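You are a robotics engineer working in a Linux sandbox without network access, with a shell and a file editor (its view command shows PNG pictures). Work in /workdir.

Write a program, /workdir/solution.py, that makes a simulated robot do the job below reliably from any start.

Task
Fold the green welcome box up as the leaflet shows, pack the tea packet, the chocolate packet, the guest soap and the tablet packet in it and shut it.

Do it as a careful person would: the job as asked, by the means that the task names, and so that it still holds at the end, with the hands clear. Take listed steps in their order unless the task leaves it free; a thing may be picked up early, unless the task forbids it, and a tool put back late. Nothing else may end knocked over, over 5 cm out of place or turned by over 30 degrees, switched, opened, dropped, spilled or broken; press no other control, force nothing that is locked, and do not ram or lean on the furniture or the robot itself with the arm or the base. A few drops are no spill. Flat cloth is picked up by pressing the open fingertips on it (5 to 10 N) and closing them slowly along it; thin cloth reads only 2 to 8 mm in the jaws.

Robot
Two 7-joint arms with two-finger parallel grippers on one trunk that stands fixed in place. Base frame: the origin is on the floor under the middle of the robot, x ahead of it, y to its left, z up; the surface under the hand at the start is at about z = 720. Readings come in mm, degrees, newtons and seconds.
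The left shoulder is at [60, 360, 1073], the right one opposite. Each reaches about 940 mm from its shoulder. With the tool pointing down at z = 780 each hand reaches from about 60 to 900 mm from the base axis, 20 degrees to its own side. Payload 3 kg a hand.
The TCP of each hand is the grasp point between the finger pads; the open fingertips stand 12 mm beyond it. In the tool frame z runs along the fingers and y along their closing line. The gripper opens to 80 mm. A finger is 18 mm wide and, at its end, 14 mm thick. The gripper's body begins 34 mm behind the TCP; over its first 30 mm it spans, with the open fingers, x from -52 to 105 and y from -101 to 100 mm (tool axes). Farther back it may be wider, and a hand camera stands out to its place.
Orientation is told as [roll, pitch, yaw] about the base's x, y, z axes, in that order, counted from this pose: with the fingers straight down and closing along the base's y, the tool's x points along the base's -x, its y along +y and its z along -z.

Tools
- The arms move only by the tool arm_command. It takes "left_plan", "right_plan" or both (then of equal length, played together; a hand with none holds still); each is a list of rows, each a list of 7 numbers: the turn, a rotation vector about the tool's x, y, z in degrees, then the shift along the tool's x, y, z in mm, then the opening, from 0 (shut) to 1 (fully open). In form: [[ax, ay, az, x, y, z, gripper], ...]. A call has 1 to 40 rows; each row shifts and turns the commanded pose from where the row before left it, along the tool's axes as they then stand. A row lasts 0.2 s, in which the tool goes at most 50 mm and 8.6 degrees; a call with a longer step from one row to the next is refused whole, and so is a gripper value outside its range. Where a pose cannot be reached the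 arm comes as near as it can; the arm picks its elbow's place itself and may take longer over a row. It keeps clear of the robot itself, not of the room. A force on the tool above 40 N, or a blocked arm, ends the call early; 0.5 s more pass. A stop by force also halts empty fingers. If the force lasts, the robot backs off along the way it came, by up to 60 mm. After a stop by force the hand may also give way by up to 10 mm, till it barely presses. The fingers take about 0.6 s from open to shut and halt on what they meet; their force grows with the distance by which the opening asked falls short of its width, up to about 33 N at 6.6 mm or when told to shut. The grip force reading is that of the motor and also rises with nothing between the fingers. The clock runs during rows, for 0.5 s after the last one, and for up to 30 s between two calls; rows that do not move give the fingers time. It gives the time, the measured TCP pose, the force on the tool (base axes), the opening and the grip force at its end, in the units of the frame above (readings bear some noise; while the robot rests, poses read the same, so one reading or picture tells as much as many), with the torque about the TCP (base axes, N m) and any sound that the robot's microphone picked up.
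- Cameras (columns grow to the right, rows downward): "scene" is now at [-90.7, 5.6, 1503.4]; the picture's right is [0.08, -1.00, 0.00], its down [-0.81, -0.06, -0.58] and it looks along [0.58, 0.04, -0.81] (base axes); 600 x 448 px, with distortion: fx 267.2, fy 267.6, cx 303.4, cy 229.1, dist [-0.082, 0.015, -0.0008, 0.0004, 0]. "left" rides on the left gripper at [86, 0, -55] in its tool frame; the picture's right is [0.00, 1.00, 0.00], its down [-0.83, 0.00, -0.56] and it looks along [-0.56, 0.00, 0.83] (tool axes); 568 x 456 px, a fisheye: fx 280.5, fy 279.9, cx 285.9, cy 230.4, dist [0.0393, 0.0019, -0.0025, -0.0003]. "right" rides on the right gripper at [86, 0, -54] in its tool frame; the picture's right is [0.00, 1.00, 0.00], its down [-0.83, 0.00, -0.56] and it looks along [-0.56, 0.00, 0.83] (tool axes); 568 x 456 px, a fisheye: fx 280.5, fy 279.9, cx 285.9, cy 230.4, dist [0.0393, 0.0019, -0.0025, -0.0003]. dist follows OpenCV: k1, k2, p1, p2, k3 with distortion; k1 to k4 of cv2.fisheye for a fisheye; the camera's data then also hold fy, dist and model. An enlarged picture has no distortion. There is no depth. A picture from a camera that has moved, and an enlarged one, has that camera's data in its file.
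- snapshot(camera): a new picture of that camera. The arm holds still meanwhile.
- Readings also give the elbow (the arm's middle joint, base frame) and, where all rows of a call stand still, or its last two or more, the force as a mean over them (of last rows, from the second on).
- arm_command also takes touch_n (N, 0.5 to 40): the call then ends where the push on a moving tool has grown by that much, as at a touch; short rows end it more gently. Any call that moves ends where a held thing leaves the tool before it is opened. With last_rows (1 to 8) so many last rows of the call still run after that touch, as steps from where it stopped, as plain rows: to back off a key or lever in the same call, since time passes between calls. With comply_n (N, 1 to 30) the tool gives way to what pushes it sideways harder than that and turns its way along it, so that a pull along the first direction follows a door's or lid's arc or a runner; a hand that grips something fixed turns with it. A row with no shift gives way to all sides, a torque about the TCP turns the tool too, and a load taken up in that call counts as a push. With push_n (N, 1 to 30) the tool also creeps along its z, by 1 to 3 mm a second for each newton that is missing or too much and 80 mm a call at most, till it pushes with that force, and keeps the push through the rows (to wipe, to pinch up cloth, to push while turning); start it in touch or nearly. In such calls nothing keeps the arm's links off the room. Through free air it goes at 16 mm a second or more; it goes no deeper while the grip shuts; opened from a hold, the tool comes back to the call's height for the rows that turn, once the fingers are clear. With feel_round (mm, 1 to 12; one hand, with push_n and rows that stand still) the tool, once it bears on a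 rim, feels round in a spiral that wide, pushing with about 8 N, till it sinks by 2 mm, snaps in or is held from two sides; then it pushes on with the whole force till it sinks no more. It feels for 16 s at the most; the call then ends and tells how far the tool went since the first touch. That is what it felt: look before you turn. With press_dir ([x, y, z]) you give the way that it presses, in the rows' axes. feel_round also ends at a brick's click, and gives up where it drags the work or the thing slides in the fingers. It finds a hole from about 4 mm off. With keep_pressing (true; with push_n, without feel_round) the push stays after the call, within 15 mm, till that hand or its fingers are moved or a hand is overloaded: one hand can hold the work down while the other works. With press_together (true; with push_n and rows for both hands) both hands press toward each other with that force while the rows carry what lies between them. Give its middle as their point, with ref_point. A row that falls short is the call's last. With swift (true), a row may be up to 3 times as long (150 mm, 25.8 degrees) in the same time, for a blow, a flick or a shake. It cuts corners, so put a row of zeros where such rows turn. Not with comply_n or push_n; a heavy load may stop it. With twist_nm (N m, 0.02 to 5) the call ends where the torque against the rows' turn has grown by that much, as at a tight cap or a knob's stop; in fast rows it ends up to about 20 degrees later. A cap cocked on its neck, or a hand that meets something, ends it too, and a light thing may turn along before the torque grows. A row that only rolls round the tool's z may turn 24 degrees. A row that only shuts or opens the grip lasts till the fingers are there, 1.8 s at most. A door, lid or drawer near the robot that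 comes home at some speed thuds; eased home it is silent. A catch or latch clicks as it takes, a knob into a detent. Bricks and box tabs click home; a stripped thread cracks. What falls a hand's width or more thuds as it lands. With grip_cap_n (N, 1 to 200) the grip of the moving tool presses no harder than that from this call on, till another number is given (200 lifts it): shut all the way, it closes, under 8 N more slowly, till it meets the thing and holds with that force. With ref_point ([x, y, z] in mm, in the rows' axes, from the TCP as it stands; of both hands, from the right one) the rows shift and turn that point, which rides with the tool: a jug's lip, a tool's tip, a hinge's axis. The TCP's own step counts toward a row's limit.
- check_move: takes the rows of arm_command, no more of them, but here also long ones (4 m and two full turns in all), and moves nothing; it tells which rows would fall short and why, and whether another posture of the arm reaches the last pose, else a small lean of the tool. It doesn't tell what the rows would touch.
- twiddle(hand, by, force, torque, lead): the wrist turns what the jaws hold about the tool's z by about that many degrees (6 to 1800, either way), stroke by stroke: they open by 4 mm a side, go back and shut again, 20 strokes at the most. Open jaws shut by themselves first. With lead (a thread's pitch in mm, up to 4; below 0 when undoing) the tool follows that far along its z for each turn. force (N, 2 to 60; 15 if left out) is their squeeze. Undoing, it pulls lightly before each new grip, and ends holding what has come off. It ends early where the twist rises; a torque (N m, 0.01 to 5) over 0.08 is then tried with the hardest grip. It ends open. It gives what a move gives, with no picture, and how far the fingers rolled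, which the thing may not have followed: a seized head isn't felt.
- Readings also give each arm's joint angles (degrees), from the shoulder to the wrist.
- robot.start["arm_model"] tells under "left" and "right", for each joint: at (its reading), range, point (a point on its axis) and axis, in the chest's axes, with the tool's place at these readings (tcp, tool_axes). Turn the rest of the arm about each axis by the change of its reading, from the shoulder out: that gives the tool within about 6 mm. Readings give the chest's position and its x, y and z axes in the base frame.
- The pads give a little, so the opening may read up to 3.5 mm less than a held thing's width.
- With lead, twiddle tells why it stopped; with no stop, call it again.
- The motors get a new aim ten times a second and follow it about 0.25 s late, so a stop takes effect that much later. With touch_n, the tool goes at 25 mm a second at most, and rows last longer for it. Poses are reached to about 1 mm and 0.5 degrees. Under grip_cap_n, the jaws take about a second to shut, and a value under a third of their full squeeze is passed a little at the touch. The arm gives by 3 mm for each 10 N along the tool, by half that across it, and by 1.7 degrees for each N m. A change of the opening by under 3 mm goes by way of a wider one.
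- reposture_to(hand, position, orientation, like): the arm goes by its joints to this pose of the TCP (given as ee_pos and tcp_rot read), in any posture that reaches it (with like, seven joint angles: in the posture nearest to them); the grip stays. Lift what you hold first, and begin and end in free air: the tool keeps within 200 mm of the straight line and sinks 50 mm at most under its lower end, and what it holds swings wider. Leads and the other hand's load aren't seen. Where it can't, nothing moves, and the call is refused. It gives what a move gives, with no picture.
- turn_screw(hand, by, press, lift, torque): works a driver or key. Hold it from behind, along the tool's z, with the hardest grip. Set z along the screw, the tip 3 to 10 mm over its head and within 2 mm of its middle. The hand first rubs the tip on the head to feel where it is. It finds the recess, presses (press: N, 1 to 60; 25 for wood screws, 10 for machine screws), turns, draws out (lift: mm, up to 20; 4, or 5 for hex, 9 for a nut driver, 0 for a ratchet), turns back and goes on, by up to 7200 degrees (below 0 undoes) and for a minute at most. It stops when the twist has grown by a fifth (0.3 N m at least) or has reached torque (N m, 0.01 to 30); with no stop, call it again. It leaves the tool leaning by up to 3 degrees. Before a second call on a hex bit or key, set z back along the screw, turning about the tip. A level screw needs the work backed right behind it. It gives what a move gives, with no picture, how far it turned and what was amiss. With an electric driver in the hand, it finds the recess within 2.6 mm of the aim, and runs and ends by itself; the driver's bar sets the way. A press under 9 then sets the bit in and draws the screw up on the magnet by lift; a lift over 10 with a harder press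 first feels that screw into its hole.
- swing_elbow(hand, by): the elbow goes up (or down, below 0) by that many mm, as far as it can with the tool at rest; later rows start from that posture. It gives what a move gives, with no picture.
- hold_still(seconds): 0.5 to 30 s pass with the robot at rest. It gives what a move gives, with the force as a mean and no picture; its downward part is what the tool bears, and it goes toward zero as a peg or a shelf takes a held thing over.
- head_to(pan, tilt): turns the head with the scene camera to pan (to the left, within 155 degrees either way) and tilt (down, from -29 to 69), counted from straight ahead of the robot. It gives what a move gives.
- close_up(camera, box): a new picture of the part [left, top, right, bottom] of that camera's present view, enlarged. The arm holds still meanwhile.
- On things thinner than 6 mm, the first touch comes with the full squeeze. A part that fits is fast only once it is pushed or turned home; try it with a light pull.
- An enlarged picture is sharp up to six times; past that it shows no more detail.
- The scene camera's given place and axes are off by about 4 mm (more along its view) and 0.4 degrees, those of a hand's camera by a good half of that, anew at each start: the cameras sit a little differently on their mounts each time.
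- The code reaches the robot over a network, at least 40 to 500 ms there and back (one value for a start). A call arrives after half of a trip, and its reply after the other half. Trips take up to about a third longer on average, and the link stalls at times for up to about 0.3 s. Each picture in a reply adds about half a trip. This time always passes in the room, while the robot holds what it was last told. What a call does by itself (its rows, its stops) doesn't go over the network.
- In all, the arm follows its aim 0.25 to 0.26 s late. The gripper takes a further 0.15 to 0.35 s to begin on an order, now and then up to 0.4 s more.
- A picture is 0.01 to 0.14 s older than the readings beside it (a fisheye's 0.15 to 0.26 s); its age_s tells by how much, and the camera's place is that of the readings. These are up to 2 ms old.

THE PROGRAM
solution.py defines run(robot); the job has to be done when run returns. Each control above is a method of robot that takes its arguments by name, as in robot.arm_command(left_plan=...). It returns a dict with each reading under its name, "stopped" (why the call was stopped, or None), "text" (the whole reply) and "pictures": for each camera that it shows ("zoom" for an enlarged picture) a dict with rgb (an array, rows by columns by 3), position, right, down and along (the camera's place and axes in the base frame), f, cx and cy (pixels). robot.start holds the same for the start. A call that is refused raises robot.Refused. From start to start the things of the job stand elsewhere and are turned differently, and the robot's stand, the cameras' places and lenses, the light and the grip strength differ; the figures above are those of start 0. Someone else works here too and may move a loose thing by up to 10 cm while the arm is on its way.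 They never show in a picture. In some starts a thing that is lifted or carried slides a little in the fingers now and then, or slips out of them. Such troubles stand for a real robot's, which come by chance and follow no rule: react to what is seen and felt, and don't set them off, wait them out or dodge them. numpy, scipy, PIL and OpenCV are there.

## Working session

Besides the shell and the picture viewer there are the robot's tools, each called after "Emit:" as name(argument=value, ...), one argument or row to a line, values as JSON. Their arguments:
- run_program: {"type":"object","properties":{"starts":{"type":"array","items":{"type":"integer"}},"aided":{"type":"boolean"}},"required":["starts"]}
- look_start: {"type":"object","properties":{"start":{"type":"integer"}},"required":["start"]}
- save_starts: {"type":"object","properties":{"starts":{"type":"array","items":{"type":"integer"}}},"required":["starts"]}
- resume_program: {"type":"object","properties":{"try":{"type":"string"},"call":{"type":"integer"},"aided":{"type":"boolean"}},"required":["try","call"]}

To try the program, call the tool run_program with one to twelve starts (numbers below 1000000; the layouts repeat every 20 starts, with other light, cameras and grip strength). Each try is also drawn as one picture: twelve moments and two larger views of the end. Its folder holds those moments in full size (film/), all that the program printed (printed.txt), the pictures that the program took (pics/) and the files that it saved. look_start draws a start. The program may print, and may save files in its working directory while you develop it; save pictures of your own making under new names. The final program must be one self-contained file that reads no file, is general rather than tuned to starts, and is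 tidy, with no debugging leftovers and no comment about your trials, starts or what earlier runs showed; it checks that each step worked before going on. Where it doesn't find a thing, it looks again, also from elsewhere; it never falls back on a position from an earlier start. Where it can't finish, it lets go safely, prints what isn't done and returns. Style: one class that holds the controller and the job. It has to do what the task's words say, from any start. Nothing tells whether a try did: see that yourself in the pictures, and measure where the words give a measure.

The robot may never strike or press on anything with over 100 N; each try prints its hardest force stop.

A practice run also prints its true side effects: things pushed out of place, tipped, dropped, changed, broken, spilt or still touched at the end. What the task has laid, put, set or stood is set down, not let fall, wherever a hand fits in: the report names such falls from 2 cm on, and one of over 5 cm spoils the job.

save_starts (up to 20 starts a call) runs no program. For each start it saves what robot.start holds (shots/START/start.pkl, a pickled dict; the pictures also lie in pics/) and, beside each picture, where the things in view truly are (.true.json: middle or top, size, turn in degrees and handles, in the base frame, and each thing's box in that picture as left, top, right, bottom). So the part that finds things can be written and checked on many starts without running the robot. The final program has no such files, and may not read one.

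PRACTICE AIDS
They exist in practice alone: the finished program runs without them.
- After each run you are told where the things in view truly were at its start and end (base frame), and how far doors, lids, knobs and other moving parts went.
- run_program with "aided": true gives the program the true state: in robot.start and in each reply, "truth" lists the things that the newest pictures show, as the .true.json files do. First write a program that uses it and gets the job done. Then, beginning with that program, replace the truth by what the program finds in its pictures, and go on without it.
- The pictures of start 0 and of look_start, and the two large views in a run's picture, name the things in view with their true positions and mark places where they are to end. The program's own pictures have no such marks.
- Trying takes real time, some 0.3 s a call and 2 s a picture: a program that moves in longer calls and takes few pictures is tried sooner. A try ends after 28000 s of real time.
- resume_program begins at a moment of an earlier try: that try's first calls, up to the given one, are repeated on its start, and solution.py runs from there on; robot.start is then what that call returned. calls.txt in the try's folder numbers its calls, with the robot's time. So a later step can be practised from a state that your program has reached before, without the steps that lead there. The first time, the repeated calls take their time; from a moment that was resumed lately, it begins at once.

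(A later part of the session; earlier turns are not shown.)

```bash
cd /workdir/dev; cat kin.py; cat common.py
```

```text
import numpy as np
from scipy.spatial.transform import Rotation as Rot
class Arm:
    def __init__(s,m,chest=(0,0,1073.)):
        s.q0=np.radians(m['at']); s.ax=np.array(m['axis'],float); s.ax/=np.linalg.norm(s.ax,axis=1)[:,None]
        s.pt=np.array(m['point'],float)+chest; s.p0=np.array(m['tcp'],float)+chest; s.R0=np.array(m['tool_axes'],float).T
        s.lo,s.hi=np.radians(m['range']).T
    def fk(s,q):
        R=np.eye(3); t=np.zeros(3); ax=[]; pt=[]
        Q=Rot.from_rotvec(s.ax*(q-s.q0)[:,None]).as_matrix()
        for i in range(7):
            ax.append(R@s.ax[i]); pt.append(R@s.pt[i]+t)
            t=t+R@(s.pt[i]-Q[i]@s.pt[i]); R=R@Q[i]
        p=R@s.p0+t; ax=np.array(ax); pt=np.array(pt)
        return p,R@s.R0,np.vstack([np.cross(ax,p-pt).T/300,ax.T]),pt
    def ik(s,p,R,q,pull=0.,ref=None,n=40):
        q=np.array(q,float)
        for i in range(n):
            p1,R1,J,_=s.fk(q); e=np.r_[(p-p1)/300,Rot.from_matrix(R@R1.T).as_rotvec()]
            Ji=J.T@np.linalg.inv(J@J.T+1e-4*np.eye(6)); d=Ji@e
            if pull and i<n-8: d+=(np.eye(7)-Ji@J)@(pull*(ref-q))
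            elif np.abs(e).max()<1e-4: break
            q=np.clip(q+d*min(1,.3/max(np.abs(d).max(),1e-9)),s.lo,s.hi)
        return q,np.abs(e).max()
    def margin(s,q): return np.degrees(np.minimum(q-s.lo,s.hi-q))
import numpy as np
import time
S=(None,None,None)
sin=lambda a:np.sin(np.radians(a)); cos=lambda a:np.cos(np.radians(a))
def steps(a,b,d): return np.linspace(a,b,int(np.ceil(abs(b-a)/d))+1)[1:]
def hold(b,h,B,tip,T,off,n=22,g=1,want=(0,0)):
    b.move({h:[B.pose((tip[0],tip[1],7),T,off)+(g,)]})
    b.by(h,[0,0,-12],v=2,touch_n=3); a=T[:,2]
    F=B.R@A(*want,0)+A(0,0,-n); d=F+(F@a)*a; d/=np.linalg.norm(d); pd=list(T.T@d)
    b.move({h:[S]*3},push_n=float(F@d),keep_pressing=True,log='press',press_dir=pd)
    for k in range(2):
        e=(F+b.F(h))*A(1,1,0)
        if np.linalg.norm(e)<2.5: break
        b.move({h:[(b.cmd[h][0]+e/7,None,None),S,S]},v=.5,push_n=float(F@d),keep_pressing=True,log='trim',press_dir=pd)
def joints(b): print('   J',b.last['left_joint angles'],b.last['right_joint angles'])
def rowsfor(start,poses):
    p0,Ra=start[:2]; out=[]
    for q in poses:
        p,R=q[:2]; g=q[2] if len(q)>2 and q[2] is not None else 1
        out.append([float(x) for x in (*np.degrees(Rot.from_matrix(Ra.T@R).as_rotvec()),*(Ra.T@(p-p0)),g)]); p0,Ra=p,R
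    return out
def check(b,paths):
    return b.r.check_move(**{h+'_plan':rowsfor(b.cmd[h],paths[h]) for h in paths})
def press(b,h,B,n=22,want=(-4,0)):
    b.sync(h); T=b.cmd[h][1]; a=T[:,2]
    F=B.R@A(*want,0)+A(0,0,-n); d=F+(F@a)*a; d/=np.linalg.norm(d); pd=list(T.T@d)
    b.move({h:[S]*3},push_n=float(F@d),keep_pressing=True,log='press',press_dir=pd)
def Rv(ax,a): return Rot.from_rotvec(np.radians(a)*np.array(ax,float)).as_matrix()
def edge_lift(b,P,B,e,n,T0,side,N,h1,path,between=None,W=44,bias=2.5,end=-2):
    """e: edge point (u,v) midway between fingers; n inward unit (u,v); side: +-1, lateral side of corner 1 along t=z x n; path: [(inward,height)] of the edge"""
    n=B.R@A(*n,0); t=np.cross([0,0,1.],n)*side; up=A(0,0,1); hw=W/2+14
    sx=np.sign(n@T0[:,0]); sy=np.sign(t@T0[:,1]); c1=A(9*sx,hw*sy,12); c2=A(9*sx,-hw*sy,12)
    E=B.P(*e,0); g=W/80
    def R(roll,yaw): return Rv(np.cross(t,n),yaw)@Rv(np.cross(t,up),roll)@Rv(np.cross(up,n),1)@T0
    def pose(c,p,roll,yaw): Q=R(roll,yaw); return (p-Q@c,Q,g)
    p1=E+hw*t-4*n
    b.move({P:[pose(c1,p1+25*up,-1.5,bias)]}); b.sync(P); b.move({P:[pose(c1,p1+3*up,-1.5,bias),S]},v=10); b.sync(P)
    b.by(P,[0,0,-8],v=.8,touch_n=1.5)
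    if between: between()
    b.by(P,2*n+.3*up,v=1); pd=list(b.cmd[P][1].T@n)
    b.move({P:[S]*5},push_n=N,press_dir=pd,log='push'); b.angles()
    p1=b.cmd[P][0]+b.cmd[P][1]@c1; print('corner1',B.R.T@(p1-B.o)); rho=np.degrees(np.arcsin((h1-1.5)/(2*hw)))
    hs=[q[1] for q in path]; ins=[q[0] for q in path]; d1=np.interp(h1,hs,ins)
    w=[pose(c1,p1+up*h1*s+n*d1*s*s,-1.5+(rho+1.5)*s,bias) for s in steps(0,1,.25)]
    b.move({P:w},push_n=N,press_dir=pd,log='lift1',v=3); b.angles(); p1=b.cmd[P][0]+b.cmd[P][1]@c1
    w=[pose(c1,p1,rho,end+2)]; p2=w[-1][0]+w[-1][1]@c2
    w.append(pose(c2,p2,rho,end))
    b.move({P:w},push_n=N,press_dir=pd,log='hand',w=2); b.angles()
    p2=b.cmd[P][0]+b.cmd[P][1]@c2; print('corner2',B.R.T@(p2-B.o),b.F(Rr))
    return p2,lambda p,roll=rho,yaw=end:pose(c2,p,roll,yaw),rho
def chain(a,rel,ls):
    th=np.cumsum([a]+list(rel)); return A(sum(l*cos(x) for l,x in zip(ls,th)),sum(l*sin(x) for l,x in zip(ls,th))),th[-1]
def mp(B,sg,tip,lu=0,lv=0,yaw=0,off=(0,0,12),g=None):
    R=B.R@ry(lu)@rx(-sg*lv)@rz(sg*yaw)@R0
    return B.pose((tip[0],sg*tip[1],tip[2]),R,(off[0],sg*off[1],off[2]))+(g,)
def side_pt(a,b,c,r):
    (s,z),th=chain(a,(b,c),(59.1,6.75,r)); return 98.3+s+1.5*sin(th),1.5+z-1.5*cos(th)
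def side_tip(a,b,c,ov,lv,L=55):
    if a+b+c>=90-lv: return side_pt(a,b,c,L-ov)
    v,z=side_pt(a,b,c,L); return v-ov*sin(lv),z-ov*cos(lv)
def roll_path(B,sg,a0=40,u=-12):
    out=[]
    for a,b,c,r,lv in [(a0-8,0,0,43,20),(a0+10,4,4,43,20),(65,8,8,43,20),(80,10,10,43,20),(92,12,12,43,20),(92,30,15,43,20),(92,45,18,47,20)]:
        out.append(mp(B,sg,(u,*side_tip(a,b,c,55-r,lv)),0,lv,0,(0,-26-14,12),52/80))
    for b,c,r,lv in [(60,20,39,20),(70,30,41,17),(80,40,42,10),(88,50,42,3),(90,65,41,0),(90,78,40,0),(90,90,40,0)]:
        v,z=side_pt(90,b,c,r); w=(99.8-v)/cos(lv)
        out.append(mp(B,sg,(u,v,z),0,lv,0,(0,-w/2,12),w/80))
    return out
def repost0(b,h,pose,like):
    e=Rot.from_matrix(pose[1]@R0.T).as_euler('xyz',degrees=True)
    r=b.note(b.r.reposture_to(hand=h,position=[float(x) for x in pose[0]],orientation=[float(x) for x in e],like=[float(x) for x in like])); b.sync(h)
    print('repost',h,r[h+'_joint angles'],b.meas(h)[0]-pose[0],r['stopped'] or '')
    if r['stopped']: raise RuntimeError('reposture stopped')
def track(a,q,poses):
    p0,Ra=a.fk(q)[:2]
    for p,R in poses:
        rv=Rot.from_matrix(Ra.T@R).as_rotvec(); n=int(max(np.linalg.norm(p-p0)/10,np.degrees(np.linalg.norm(rv))/3))+1
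        for t in np.arange(1,n+1)/n: q,e=a.ik(p0+(p-p0)*t,Ra@Rot.from_rotvec(rv*t).as_matrix(),q,n=6)
        p0,Ra=p,R
    return q
def home(b,h):
    sg=1 if h==L else -1; b.sync(h); p=b.cmd[h][0]; st=A(480,330*sg,980)
    if np.linalg.norm(p-st)>10: b.move({h:[(A(p[0],p[1],max(p[2],880)),None,None),(st,None,None)]},v=50)
    return st
def repost(b,h,pose,like):
    if not hasattr(b,'arm'): b.arm={k:Arm(ARM[k]) for k in (L,Rr)}
    a=b.arm[h]; q1,e=a.ik(*pose[:2],np.radians(like)); st=home(b,h); up=A(*pose[0][:2],max(880,pose[0][2]))
    q=track(a,q1,[(up,pose[1]),(st,pose[1])])
    repost0(b,h,(st,pose[1]),np.degrees(q))
    b.move({h:[(up,pose[1],None),(pose[0],pose[1],None)]},v=50); print('   J',b.last[h+'_joint angles'],np.degrees(q1).round(),'elbow',b.last[h+'_elbow'])
```

```bash
cd /workdir/dev; cat steps.py; cat e44.py
```

```text
BACK_EAR=[(76,190,45,0,35,-75),(76,136,30,0,35,-75),(52,140,28,0,30,-74),(38,136,31,0,29,-67),(26,126,32,0,27,-56),(18,113,32,0,23,-44),(15,97,32,-1,20,-32),(17,82,32,-4,17,-20),(25,66,35,-8,20,-8)]
FRONT_EAR=[(-85,175,50,-18,30,20),(-82,131,28,-18,30,20),(-62.6,129.6,31.7,-15,30,18.5),(-50.7,124.8,34.5,-11,30,16.5),(-41,116,36.7,-7,30,13),(-31,105,38,-3,30,5),(-20,93,38,0,30,0),(-19,80,37.6,0,30,0),(-26,67,36.3,0,30,0)]
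HAND={1:L,-1:Rr}
def fork(B,sg,u,v,z,lu,lv,yaw): return mp(B,sg,(u,v,z),lu,lv,yaw,(0,40,12),1)
def pinch_pose(B,sg,a,r,g,v=45): return mp(B,sg,(-56.5-r*cos(a),v,1.5+r*sin(a)),a-90,10,-90,g=g)
def unpress(b,h,dz=10):
    z=b.meas(h)[0][2]+dz
    for k in range(3):
        b.sync(h); r=b.go(h,A(*b.meas(h)[0][:2],z),v=3)
        if not r['stopped']: break
    b.sync(h)
def side_hold(b,B,sg):
    h=HAND[sg]; p=mp(B,sg,(0,190,80),0,20,-90,(9,0,12),1)
    repost(b,h,p,[10,35,15,145,-50,0,-30])
    hold(b,h,B,(0,sg*190),p[1],(9,0,12),n=24)
def ears(b,B,sg):
    h=HAND[sg]; F=lambda w:fork(B,sg,*w)
    b.go(h,g=1); repost(b,h,F((76,215,90,0,35,-75)),[50,22,-36,142,79,47,-132])
    r=b.move({h:[F(w) for w in BACK_EAR]},v=14,log='be'); b.note(b.r.hold_still(seconds=3)); b.angles(); joints(b)
    b.move({h:[F(w) for w in BACK_EAR[:-5:-1]]+[F((26,150,50,0,27,-56)),F((10,180,110,0,27,-30)),F((-85,180,90,-18,30,20))]},v=25,log='out'); b.angles(); b.sync(h); joints(b)
    r=b.move({h:[F(w) for w in FRONT_EAR]},v=14,log='fe'); b.note(b.r.hold_still(seconds=3)); b.angles(); joints(b)
    b.move({h:[F(w) for w in FRONT_EAR[:-4:-1]]+[F((-22,120,42,0,30,0)),F((-22,150,110,0,20,0))]},v=25,log='out'); b.angles(); b.sync(h)
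def front_pinch(b,B,sg,a=70):
    h=HAND[sg]; b.go(h,g=.5); repost(b,h,pinch_pose(B,sg,a,95,.5),[-15,22,47,147,-70,12,5])
    b.move({h:[pinch_pose(B,sg,a,24,.5),S]},v=15); b.sync(h);b.move({h:[pinch_pose(B,sg,a,24,.5),S]},v=15); b.go(h,g=0,log='pinch'); b.angles()
def side_lift(b,B,sg,N=5,h1=15,top=92):
    P,H=HAND[sg],HAND[-sg]; nm='left' if sg>0 else 'right'
    repost(b,P,mp(B,sg,(0,245,110),0,0,-90),[-20,30,35,145,-50,20,-30])
    ls=(59.1,6.75,55); ed=lambda a:chain(a,A(.8,.8)*min(a,14),ls)[0]
    aa=np.arange(0,30.1,1.); path=[(120.85-ed(a)[0],ed(a)[1]) for a in aa]
    p2,pose,rho=edge_lift(b,P,B,(-11,sg*219.2),(0,-sg),B.T(-90*sg),sg,N,h1,path,between=lambda:press(b,H,B,14,(0,0)),W=22,bias=8,end=2)
    c2=A(-9,-25,12); q=B.R.T@(p2-B.o)*A(1,sg,1); ov=17-q[2]
    al0=np.degrees(np.arctan2(15.5,q[1]-98.3)); r0=np.hypot(15.5,q[1]-98.3); print(q,al0,r0)
    def pt(al):
        r=r0-np.interp(al,[al0,25],[0,3]); lu=np.interp(al,[25,60],[rho,22])
        return mp(B,sg,(q[0],98.3+r*cos(al),1.5+r*sin(al)-ov),-lu,0,-92,c2)
    a0=al0
    for a in (25,45,70,top):
        r=b.move({P:[pt(t) for t in steps(a0,a,3)]},v=12,log=f'to{a}'); b.angles(); a0=a
        if r['stopped'] or b.truth[nm+' outer wall']['now']<4: return
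    b.note(b.r.hold_still(seconds=3)); b.angles()
    b.move({P:[pt(t) for t in steps(top,45,8)]},v=25,log='back'); b.angles(); b.by(P,[10,30*sg,30]); b.angles(); joints(b)
def swing_front(b,B,sg,a,n=14):
    h=HAND[sg]; b.move({h:[S]*3},push_n=3,press_dir=list(b.cmd[h][1].T@A(0,0,-1)))
    b.move({h:[pinch_pose(B,sg,a,24,0),S]},v=3,w=4,log='swing'); b.sync(h); b.move({h:[pinch_pose(B,sg,a,24,0),S]},v=3,w=4); press(b,h,B,n,(0,0)); b.angles()
def wall_pose(B,sg,a,r,g,v=73): return mp(B,sg,(-56.5-r*cos(a),v,1.5+r*sin(a)),a-90,15,90,g=g)
def wall_pinch(b,B,sg,a=70):
    h=HAND[sg]; b.go(h,g=.45); repost(b,h,wall_pose(B,sg,a,115,.45,75),[-35,35,68,150,-102,35,-152])
    b.move({h:[wall_pose(B,sg,a,26,.45,68),S]},v=15); b.sync(h); b.move({h:[wall_pose(B,sg,a,26,.45,68),S]},v=15)
    b.go(h,g=.09); b.move({h:[wall_pose(B,sg,a,21,.09,70),wall_pose(B,sg,a,21,.09,76),S]},v=2,log='hook'); b.angles()
    b.move({h:[wall_pose(B,sg,a,21,.09,74.5),wall_pose(B,sg,a,10,.09,74.5)]},v=1,touch_n=2,log='palm'); b.angles()
    b.go(h,g=0,log='pinch'); b.angles(); p,R=b.meas(h); q=B.R.T@(p+R@A(0,0,12)-B.o); r=np.hypot(q[0]+56.5,q[2]-1.5); print('r',r,q); return r,q[1]*sg
def release(b,h,g=.45):
    b.move({h:[S]*3},push_n=3,press_dir=list(b.cmd[h][1].T@A(0,0,-1))); b.go(h,g=g); b.sync(h); b.go(h,b.cmd[h][0]-80*b.cmd[h][1][:,2],v=15); b.angles()
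def roll(b,B,sg):
    P=HAND[sg]; W=roll_path(B,sg,45,-10)
    b.go(P,g=W[0][2]); repost(b,P,(W[0][0]+A(0,15*sg,30),W[0][1]),[39,22,-20,144,76,27,-52])
    b.move({P:W[:1]},v=15); b.sync(P)
    for i,j in ((1,5),(5,8),(8,10),(10,12),(12,14)):
        r=b.move({P:[w for w in W[i:j]]+[S]*2},v=8,log=f'W{j}'); b.angles()
        if r['stopped']: return
    b.move({P:[S]*8},push_n=15,log='palm'); b.angles()
    b.go(P,g=0,log='shut'); b.angles()
    b.go(P,g=.5); b.angles(); b.by(P,[0,0,70]); b.angles()
def roll2(b,B,sg,u=-10):
    P=HAND[sg]; W=roll_path(B,sg,45,u)
    b.go(P,g=W[0][2]); repost(b,P,(W[0][0]+A(0,15*sg,30),W[0][1]),[39,22,-20,144,76,27,-52])
    b.move({P:W[:1]},v=15); b.sync(P)
    for i,j in ((1,8),(8,10)):
        r=b.move({P:[w for w in W[i:j]]+[S]*2},v=8,log=f'W{j}'); b.angles()
    for w,z in ((36,36),(27,33),(19,30),(12,27)):
        r=b.move({P:[mp(B,sg,(u,99.8,z),0,0,0,(0,w/2,12),w/80),S,S]},v=4,w=4,log=f'sq{w}',grip_cap_n=15); b.angles()
        if r['stopped'] or r[P+'_grip_width']>w+4: break
def clamp(b,B,sg,n,f,u=-10):
    P=HAND[sg]; b.sync(P)
    for k in range(2):
        w=b.last[P+'_grip_width']; z=b.meas(P)[0][2]-732
        b.move({P:[mp(B,sg,(u,99.8,z),0,0,0,(0,w/2,12),0)]+[(None,None,0)]*3},v=3,grip_cap_n=f); b.sync(P)
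        if abs(b.last[P+'_grip_width']-w)<1.5: break
    b.move({P:[S]*6},push_n=n,keep_pressing=True,log='palm'); b.angles()
def brace(b,B,sg,r,v):
    H,P=HAND[sg],HAND[-sg]
    b.move({H:[wall_pose(B,sg,84,r,0,v),S]},v=3,w=4,log='swing'); b.angles()
    b.go(P,g=0); repost(b,P,mp(B,-sg,(60,200,260)),[20,15,10,130,0,40,20])
    b.move({P:[mp(B,-sg,(160,50,260)),mp(B,-sg,(160,50,190))]}); b.move({P:[mp(B,-sg,(52,50,195)),S]},v=15); b.angles()
    b.move({H:[wall_pose(B,sg,93.5,r,0,v),S,S]},v=3,w=3,log='swing'); b.angles(); print(b.last[H+'_wrist_torque'])
    press(b,H,B,14,(0,0)); b.angles(); print(b.last[H+'_wrist_torque'])
    b.move({P:[mp(B,-sg,(100,50,195))]},v=8); b.angles(); b.move({P:[mp(B,-sg,(110,50,260)),mp(B,-sg,(0,200,260))]}); b.angles(); print(b.last[H+'_wrist_torque'])
def roll3(b,B,sg):
    P=HAND[sg]; W=roll_path(B,sg,45,-10)
    b.go(P,g=W[0][2]); repost(b,P,(W[0][0]+A(0,15*sg,30),W[0][1]),[39,22,-20,144,76,27,-52])
    b.move({P:W[:1]},v=15); b.sync(P)
    for i,j in ((1,8),(8,11),(11,14)):
        r=b.move({P:[w for w in W[i:j]]+[S]},v=10,log=f'W{j}'); b.angles()
    b.move({P:[S]*8},push_n=15,log='palm'); b.angles()
    b.move({P:[S]*8},push_n=25,log='palm'); b.angles()
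    b.move({P:[S]*3},push_n=3); b.go(P,g=.6); b.angles(); b.by(P,[0,0,70]); b.angles()
def wing_pose(B,sg,e,rho,z=116,lv=62,yaw=-90,w=40,turn=0):
    R=B.R@rz(sg*turn)@rx(-sg*lv)@rz(sg*yaw)@R0; k=-np.sign(yaw)
    y=w/2+(14 if e>90+turn else 0)
    return B.pose((56.5-rho*sin(e)+1.5*cos(e),sg*(87+rho*cos(e)+1.5*sin(e)),z),R,(-9*k,sg*k*y,12))+(w/80,)
WINGP=[(-25,40,0),(0,36,0),(20,36,0),(40,36,4),(60,36,10),(80,36,16),(100,36,22),(110,37,26),(120,28,28),(134,28,28)]
def roll4(b,B,sg,a0=45,u=-10):
    P=HAND[sg]; W=roll_path(B,sg,a0,u)
    b.go(P,g=W[0][2]); repost(b,P,(W[0][0]+A(0,15*sg,30),W[0][1]),[-23,25,36,149,41,8,-31])
    b.move({P:W[:1]},v=15); b.sync(P)
    for i,j in ((1,8),(8,11)):
        r=b.move({P:[w for w in W[i:j]]+[S]},v=10,log=f'W{j}'); b.angles()
    def pz(w,z,lv,g): return mp(B,sg,(u,99.8,z),0,lv,0,(0,w/2,12),g)
    r=b.move({P:[pz(31,22,0,31/80),S,pz(24,22,0,24/80)]},v=4,log='down'); b.angles()
    for k in range(5):
        w=b.last[P+'_grip_width']
        if w<11.5: break
        w=min(w,20); z=b.meas(P)[0][2]-732 if k else 24
        r=b.move({P:[pz(w,z,0,0),S,pz(w-2,z+1,4,0),S,pz(w-3,z+1,0,0),S]},v=3,w=2,log=f'rock{k}'); b.angles()
    b.sync(P); w=b.last[P+'_grip_width']
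    b.move({P:[pz(w,b.meas(P)[0][2]-732,0,0),S,S]},grip_cap_n=12,log='cap'); b.angles()
    b.move({P:[S]*10},push_n=28,log='palm'); b.angles()
    b.move({P:[S]*3},push_n=3); b.go(P,g=.6,grip_cap_n=200); b.angles(); b.by(P,[0,0,70]); b.angles()
def pp(B,sg,r,g,v=62,lv=22): return mp(B,sg,(-56.5,v,1.5+r),0,lv,-90,g=g)
def plain_pinch(b,B,sg,r=32,n=14):
    h=HAND[sg]; b.go(h,g=.45); repost(b,h,pp(B,sg,100,.45),[-11,18,50,150,39,6,-92])
    b.move({h:[pp(B,sg,r+8,.45),S]},v=15); b.sync(h); b.move({h:[pp(B,sg,r,.45),S]},v=15); b.angles()
    b.go(h,g=0,log='pinch'); b.angles()
    if n: press(b,h,B,n,(0,0)); b.angles()
def flap_pose(B,sg,th,r,g,v=63,lv=62,yaw=90): return mp(B,sg,(56.5-r*sin(th),v,170+r*cos(th)),-th,lv,yaw,g=g)
def lid_pt(phi,th,r): return 56.5-109.5*sin(phi)-r*sin(phi+th)+1.5*cos(phi+th),60.5+109.5*cos(phi)+r*cos(phi+th)+1.5*sin(phi+th)
def lid_pose(B,sg,phi,th,r,tilt=15,v=0,g=.5):
    u,z=lid_pt(phi,th,r); return mp(B,sg,(u,v,z),-tilt,0,0,(-9,0,12),g)
def wing(b,B,sg,first=True):
    h=HAND[sg]; W=[wing_pose(B,sg,e,rho,turn=t,yaw=90) for e,rho,t in WINGP]; b.go(h,g=.5); p=(W[0][0]+A(0,50*sg,20),W[0][1],.5)
    if first: repost(b,h,p,[24,20,-13,135,85,62,30])
    else: b.move({h:[p]})
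    b.move({h:[W[0],S]},v=15); b.sync(h)
    r=b.move({h:W[1:]+[S]},v=10,log='wing'); b.angles()
    b.note(b.r.hold_still(seconds=3))
    b.move({h:W[:2:-1]},v=20); b.by(h,[0,60*sg,30]); b.angles()
def flap(b,B,sg,top=95):
    h=HAND[sg]; b.go(h,g=.55); F=lambda t,g,v=63,r=33:flap_pose(B,sg,t,r,g,v)
    repost(b,h,F(0,.55,120,50),[24,8,-13,137,81,61,41])
    b.move({h:[F(0,.55),S]},v=15); b.go(h,g=0,log='pinch'); b.angles()
    b.move({h:[F(t,0) for t in steps(0,top,8)]+[S]*3},log='flap'); b.angles()
    b.move({h:[F(t,0) for t in steps(top,52,8)]+[F(52,.4),S,F(52,.4,120,50)]},v=20,log='back'); b.angles()
def pack(b,B,name,sg,z0):
    h=HAND[sg]; t=b.truth[name]; c=A(*t['centre']); l,w,hh=t['size']; yaw=(t['yaw']*sg+110)%180-110; R=rz(sg*yaw)@R0; g=min(1,(w+22)/80)
    tip=lambda p,z:A(p[0],p[1],720+z+12)
    b.move({h:[(tip(c,150),R,g),(tip(c,hh-11),R,g),S]},v=45); b.go(h,g=0,grip_cap_n=20,log='grip')
    T=B.P(-6,42*sg,0); R2=B.T(0); z=max(z0+hh-11+1,19.5)
    b.move({h:[(tip(c,130),R,0),(tip(T,130),R2,0),(tip(T,z+8),R2,0)]},v=40); b.go(h,tip(T,z-3*(z>20)),v=3,touch_n=2,log='set')
    b.go(h,g=(w+12)/80,grip_cap_n=200); b.by(h,[0,0,130]); print(b.truth[name]); b.angles()
def close(b,B,sg):
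    h=HAND[sg]; Lp=lambda *w,**k:lid_pose(B,sg,*w,**k); b.go(h,g=.5)
    p=Lp(0,50,42); repost(b,h,(p[0]+A(0,0,30),p[1]),[55,10,-14,133,-17,27,56])
    b.move({h:[p]},v=10)
    for W in ([(2,65,42),(5,80,42)],[(8,95,42),(12,108,42)],[(17,112,42)],[(22,112,42)],[(28,112,42)],[(36,112,42),(44,112,42)],[(52,112,41),(58,112,40)],[(63,112,38),(67,110,38)]):
        r=b.move({h:[Lp(*w) for w in W]+[S]},v=8,log=str(W[-1])); b.angles()
        if r['stopped'] or abs(b.truth['lid']['now']-W[-1][0])>15: return False
    zoomat(b,B.P(0,0,60),60,'entry')
    E=lambda u,z,t:mp(B,sg,(u,0,z),-t,0,0,(-9,0,12),.5)
    for w in ((-62,60,5),(-62,45,0),(-62,30,0),(-62,19,0)):
        r=b.move({h:[E(*w),S]},v=6,log=str(w)); b.angles()
    b.note(b.r.hold_still(seconds=3)); b.by(h,[-10,0,80],v=15); b.angles(); b.note(b.r.hold_still(seconds=5)); b.angles()
def run(robot):
    b=Bot(robot); B=Box(468,0,0); b.g[Rr]=0
    for n,c,sz,y in (('tea packet',(620,201,731),(70,50,22),140),('chocolate packet',(545,311,728),(80,42,17),-176),('guest soap',(633,-224,729),(62,40,19),-53),('tablet packet',(549,-246,729),(78,34,18),156)):
        b.truth.setdefault(n,dict(centre=c,size=sz,yaw=y,t=0))
    release(b,Rr); home(b,Rr); home(b,L); b.angles()
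    if b.truth['left outer wall']['now']<85: return
    for sg,names in ((1,('tea packet','chocolate packet')),(-1,('guest soap','tablet packet'))):
        h=HAND[sg]; repost0(b,h,(home(b,h),R0),[10,-15,-5,149,0,45,10]); b.go(h,g=1)
        z=3
        for n in names: pack(b,B,n,sg,z); z+=b.truth[n]['size'][2]
        home(b,h)
    b.angles(); zoomat(b,B.P(0,0,30),60,'packed'); t=b.truth['green welcome box']; B=Box(*t['centre'][:2],0)
    plain_pinch(b,B,-1); flap(b,B,1); wing(b,B,1,False); home(b,L); release(b,Rr); home(b,Rr); b.angles()
    t=b.truth['green welcome box']; B=Box(*t['centre'][:2],0)
    plain_pinch(b,B,1); wing(b,B,-1); home(b,Rr); release(b,L); home(b,L); b.angles()
    zoomat(b,B.P(0,0,60),60,'end')
```

View /workdir/start0/pics/000_scene.png

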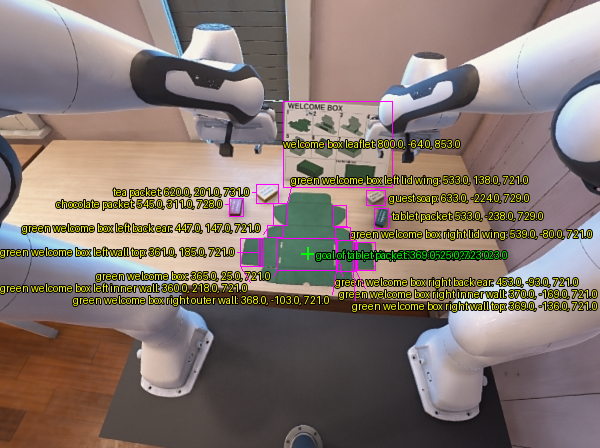

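```bash
cd /workdir; ls runs | tail -5; ls runs/068_start0; cat dev/last.sh; cat dev/cat.py; cat dev/geom.py; cat dev/t12.py; cat dev/e21.py; cat dev/e24.py
```

```text
066_start0
067_start0
068_start0
069_start0
070_start0
01_wing.pkl
01_wing.png
02_end.pkl
02_end.png
calls.txt
film.png
log.txt
printed.txt
solution.py
#!/bin/bash
d=$(ls -d /workdir/runs/* | tail -1); cat $d/log.txt | cut -c1-330
import sys,glob
from PIL import Image
d=sorted(glob.glob('/workdir/runs/*'))[-1] if len(sys.argv)<2 or not sys.argv[1].isdigit() else glob.glob('/workdir/runs/%s_*'%sys.argv[1])[0]
pats=[a for a in sys.argv[1:] if not a.isdigit()] or ['']
fs=[f for f in sorted(glob.glob(d+'/[0-9][0-9]_*.png')) if any(p in f.split('/')[-1] for p in pats)]
ims=[Image.open(f) for f in fs]; n=len(ims); c=min(n,3 if n!=4 else 2); w,h=(600,456) if n<=6 else (450,342)
if n>9: c=4
o=Image.new('RGB',(c*w,-(-n//c)*h))
for i,m in enumerate(ims): m.thumbnail((w,h)); o.paste(m,(i%c*w,i//c*h))
o.save('/workdir/all.png'); print([f.split('/')[-1] for f in fs])
import numpy as np, cv2
from lib import *
def mirror(P,su=1,sv=1): return [(su*u,sv*v) for u,v in P]
def rect(u0,u1,v0,v1): return [(u0,v0),(u1,v0),(u1,v1),(u0,v1)]
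EAR=[(59,95),(59,145.5),(98,145.5),(112,122),(112,95)]
WING=[(118,87),(122,100),(130,111),(140,120),(150,127),(160,133),(163,135),(198,135),(215,87)]
PAN={'front':(None,'u',-56.5,rect(-114.9,-56.5,-95.5,95.5)),'back':(None,'u',56.5,rect(56.5,115.5,-95.5,95.5)),
 'lid':('back','u',115.5,rect(115.5,225,-86,86)),'flap':('lid','u',225,rect(225,277.4,-81,81))}
for n,s in (('L',1),('R',-1)):
    PAN['fe'+n]=('front','v',95*s,mirror(EAR,-1,s)); PAN['be'+n]=('back','v',95*s,mirror(EAR,1,s)); PAN['w'+n]=('lid','v',87*s,mirror(WING,1,s))
    PAN['o'+n]=(None,'v',98.3*s,rect(-56.5,56.5,98.3*s,157.4*s)); PAN['t'+n]=('o'+n,'v',157.4*s,rect(-52.5,52.5,157.4*s,164.15*s)); PAN['i'+n]=('t'+n,'v',164.15*s,rect(-52,52,164.15*s,221*s))
def samp(P,d=2.):
    P=np.array(P,float); out=[]
    for a,b in zip(P,np.roll(P,-1,0)): out+=list(np.linspace(a,b,int(np.linalg.norm(b-a)/d)+2))
    lo,hi=P.min(0),P.max(0)
    out+=[(u,v) for u in np.arange(lo[0],hi[0],4) for v in np.arange(lo[1],hi[1],4) if cv2.pointPolygonTest(P.astype(np.float32),(float(u),float(v)),False)>0]
    return np.c_[np.array(out),np.full(len(out),1.5)]
PTS={k:samp(p[3]) for k,p in PAN.items()}
def frames(ang):
    F={None:(np.eye(3),np.zeros(3))}
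    for k,(par,ax,c,_) in PAN.items():
        a=ang.get(k,0)*np.sign(c); R=ry(-a) if ax=='u' else rx(a); o=A(c,0,1.5) if ax=='u' else A(0,c,1.5)
        Rp,tp=F[par]; F[k]=(Rp@R,Rp@(o-R@o)+tp)
    return F
def parts(w):
    h=w/2; out={'body':(-32,32,-101,101,-100,-34),'block':(-52,-30,-18,18,-100,-44),'cam':(70,105,-15,15,-75,-40),'arm':(30,80,-15,15,-100,-60),'wrist':(-50,50,-50,50,-260,-100)}
    for n,s in (('+',1),('-',-1)):
        out['tip'+n]=(-9,9,*sorted((s*h,s*(h+14))),-6.5,12); out['shank'+n]=(-10.5,10.5,*sorted((s*(h+3),s*(h+24))),-34,-6.5)
    return out
def clear(p,R,g,ang,lim=8,skip=()):
    F=frames(ang); out={}; p=p-A(0,0,720)
    for n,bx in parts(80*g).items():
        lo,hi=A(*bx[0::2]),A(*bx[1::2]); c,e=(lo+hi)/2,(hi-lo)/2
        z=p[2]+R[2]@c-np.abs(R[2])@e
        if z<lim: out[n+'/table']=round(z,1)
        for k,P in PTS.items():
            if k in skip: continue
            q=np.abs((P@F[k][0].T+F[k][1]-p)@R-c)-e; d=(np.linalg.norm(np.maximum(q,0),axis=1)+np.minimum(q.max(1),0)).min()-1.5
            if d<lim: out[n+'/'+k]=round(d,1)
    return {k:float(v) for k,v in out.items()}
def push(p,R,g,ang,k,a0,a1=150):
    """smallest angle >= a0 of panel k at which it is clear of the fingers"""
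    for a in np.arange(a0,a1,1.):
        c=clear(p,R,g,dict(ang,**{k:a}),0,[x for x in PTS if x!=k])
        if not any(x.endswith('/'+k) for x in c): return a
    return a1
from lib import *
from kin import *; from arm0 import ARM
import builtins; print=builtins.print
exec(open('common.py').read()); exec(open('steps.py').read())
np.set_printoptions(precision=0,suppress=True)
a=Arm(ARM['left']); B=Box(465,0,0); sg=1
def track(q,poses):
    Q=[q]; p0,Ra=a.fk(q)[:2]
    for p,R in poses:
        rv=Rot.from_matrix(Ra.T@R).as_rotvec(); n=int(max(np.linalg.norm(p-p0)/10,np.degrees(np.linalg.norm(rv))/3))+1
        for t in np.arange(1,n+1)/n:
            q,e=a.ik(p0+(p-p0)*t,Ra@Rot.from_rotvec(rv*t).as_matrix(),q,n=6); Q.append(q)
        p0,Ra=p,R
    return np.array(Q)
if 0:
  for n,pose,like in [('ears',fork(B,1,76,215,90,0,35,-75),[50,22,-36,142,79,47,-132]),('sh',mp(B,sg,(0,190,80),0,20,-90,(9,0,12),1),[10,35,15,145,-50,0,-30]),
    ('wp',wall_pose(B,1,88,115,.45,60),[-35,35,68,150,-102,35,-152]),('sl',mp(B,sg,(0,245,110),0,0,-90),[-20,30,35,145,-50,20,-30]),('roll',roll_path(B,1,40,-10)[0],[39,22,-20,144,76,27,-52]),
    ('wing',wing_pose(B,1,-25,40),[14,25,-3,133,89,62,-155])]:
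    q,e=a.ik(*pose[:2],np.radians(like)); print(n,np.degrees(q),'e %.4f'%e,'elbow',a.fk(q)[3][3])
    for st in (A(400,330,950),A(480,330,980),A(450,250,1050)):
      for Rs in (pose[1],R0):
        Q=track(q,[(A(*pose[0][:2],880),pose[1]),(st,Rs)]); print('   ',st,np.degrees(Q[-1]),'margin %.0f'%min(a.margin(x).min() for x in Q),'step %.1f'%np.degrees(np.abs(np.diff(Q,axis=0)).max()),'elb %.0f'%max(a.fk(x)[3][3][1] for x in Q))
def wr(q):
    p,R,J,pt=a.fk(q); return np.array([pt[4],pt[6]-R[:,2]*90,(pt[3]+2*pt[4])/3])
def gap(Q,Qo):
    X=np.concatenate([wr(q) for q in Q[::3]]+[wr(Q[-1])]); Y=np.concatenate([wr(q) for q in Qo])*A(1,-1,1)
    return np.linalg.norm(X[:,None]-Y[None],axis=2).min()
def search(name,poses,n=60,show=3,st=A(480,330,980),other=None,want=250,el=(150,450),seed=0):
    rng=np.random.default_rng(seed); out=[]; print(name); seen=[]
    for k in range(n):
        q,e=a.ik(*poses[0][:2],rng.uniform(a.lo,a.hi)*.6+np.radians([10,0,0,60,0,20,0]),n=60)
        if e>1e-3 or abs(q[0])>1.6 or abs(q[2])>1.6 or not el[0]<a.fk(q)[3][3][1]<el[1] or a.margin(q).min()<8 or any(np.abs(q-x).max()<.1 for x in seen): continue
        seen.append(q); Q=track(q,[p[:2] for p in poses[1:]]); 
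        if np.linalg.norm(a.fk(Q[-1])[0]-poses[-1][0])>1: continue
        K=track(q,[(A(*poses[0][0][:2],max(880,poses[0][0][2])),poses[0][1]),(st,poses[0][1])]); al=np.r_[Q,K]
        e=[a.fk(x)[3][3][1] for x in al]; g=gap(Q,other) if other is not None else 999
        out.append((min(a.margin(x).min() for x in Q),min(a.margin(x).min() for x in K),max(np.abs(np.diff(x,axis=0)).max() if len(x)>1 else 0 for x in (Q,K))*57.3,min(e),max(e),g,np.degrees(Q[0]),np.degrees(Q[-1]),np.degrees(K[-1]),wr(Q[-1])[0]))
    out.sort(key=lambda o:-min(o[0],o[1]+5,20)+1.5*o[2]+.2*max(0,o[4]-el[1])+.5*max(0,want-o[5]))
    for o in out[:show]: print('  m %.0f/%.0f step %.1f elb %.0f..%.0f gap %.0f'%o[:6],*o[6:])
    return out
def run(robot):
    b=Bot(robot); B=Box(365.9,24.62,1.42); H,P=Rr,L
    off=(-9,0,12)
    b.by(H,[0,0,40]); b.sync(H)
    TH=B.T(yaw=90,roll=15); oH=(9,0,12)
    b.move({H:[B.pose((40,-120,120),B.T(yaw=150,pitch=15),oH)+(1,),B.pose((0,-180,30),TH,oH)+(1,)]},log='hgo'); b.sync(H); joints(b)
    hold(b,H,B,(0,-180),TH,oH,n=24,want=(-2,0))
    def pt(a,v=-40):
        al=np.interp(a,[15,60,120,170],[0,25,25,10]); Ta=B.T(0,pitch=-al)
        w=lambda r:A(-56.5-r*cos(a)-1.5*sin(a),v,1.5+r*sin(a)-1.5*cos(a))
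        tip=w(45) if a>90-al else w(58.5)+13.5*A(sin(al),0,-cos(al))
        tip[2]=max(tip[2],3)
        if a>180-al: tip[2]+=18*sin(a-180+al)
        return B.pose(tip,Ta,off)+(0,)
    a0=50
    b.move({P:[pt(a0)]},v=15); b.sync(P)
    for a,wait,back in ((145,0,65),(163,0,75),(163,15,75),(176,0,80)):
        r=b.move({P:[pt(t) for t in steps(a0,a,8)]},v=8,log='',touch_n=None) if 0 else b.move({P:[pt(t) for t in steps(a0,a,8)]},v=8,log='')
        still(b,P,3,f'to{a}'); b.angles()
        if r['stopped']: break
        if wait: b.note(robot.hold_still(seconds=wait)); still(b,P,3); b.angles()
        a0=back
        b.move({P:[pt(t) for t in steps(a,a0,11)]},v=10); still(b,P,3); b.angles()
    b.note(robot.hold_still(seconds=15)); b.angles(); joints(b)
def run(robot):
    b=Bot(robot); B=Box(373,23.3,-.5); H,P=Rr,L
    ls=(59,109.5,52.4); rel=lambda a:A(.8,.2)*min(a,14)
    ed=lambda a:chain(a,rel(a),ls)
    Q=b.cmd[P][1]; c2=A(9,-44,12); p2=b.cmd[P][0]+Q@c2; n=B.R@A(-1,0,0)
    q=B.R.T@(p2-B.o); aa=np.arange(0,20,.5); a1=np.interp(q[2]+10,[ed(a)[0][1] for a in aa],aa); u0=q[0]-ed(a1)[0][0]; print(q,a1,u0)
    def pt(a,R=Q):
        (u,z),th=ed(a); d=A(cos(th),0,sin(th)); tip=A(np.interp(a,[60,80],[u0,56.5])+u,q[1],z); ov=np.interp(a,[60,80],[10,18])
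        tip=tip+(A(0,0,-ov) if th<90 else -ov*d)
        return (B.P(*tip)-R@c2,R,None)
    a0=a1
    for a in (20,35,62,100,139):
        r=b.move({P:[pt(t) for t in steps(a0,a,2 if a<40 else 4)]},v=15,log=f'to{a}'); b.angles(); a0=a
        print('  c2',B.R.T@(b.meas(P)[0]+Q@c2-B.o),B.R.T@(A(*b.truth['tuck flap']['handles'][0])-B.o))
        if r['stopped']: return
    b.note(robot.hold_still(seconds=5)); b.angles()
    b.move({P:[pt(t) for t in steps(136,58,6)]},v=30,log='back'); b.angles(); b.by(P,[0,0,40]); b.angles(); joints(b)
```

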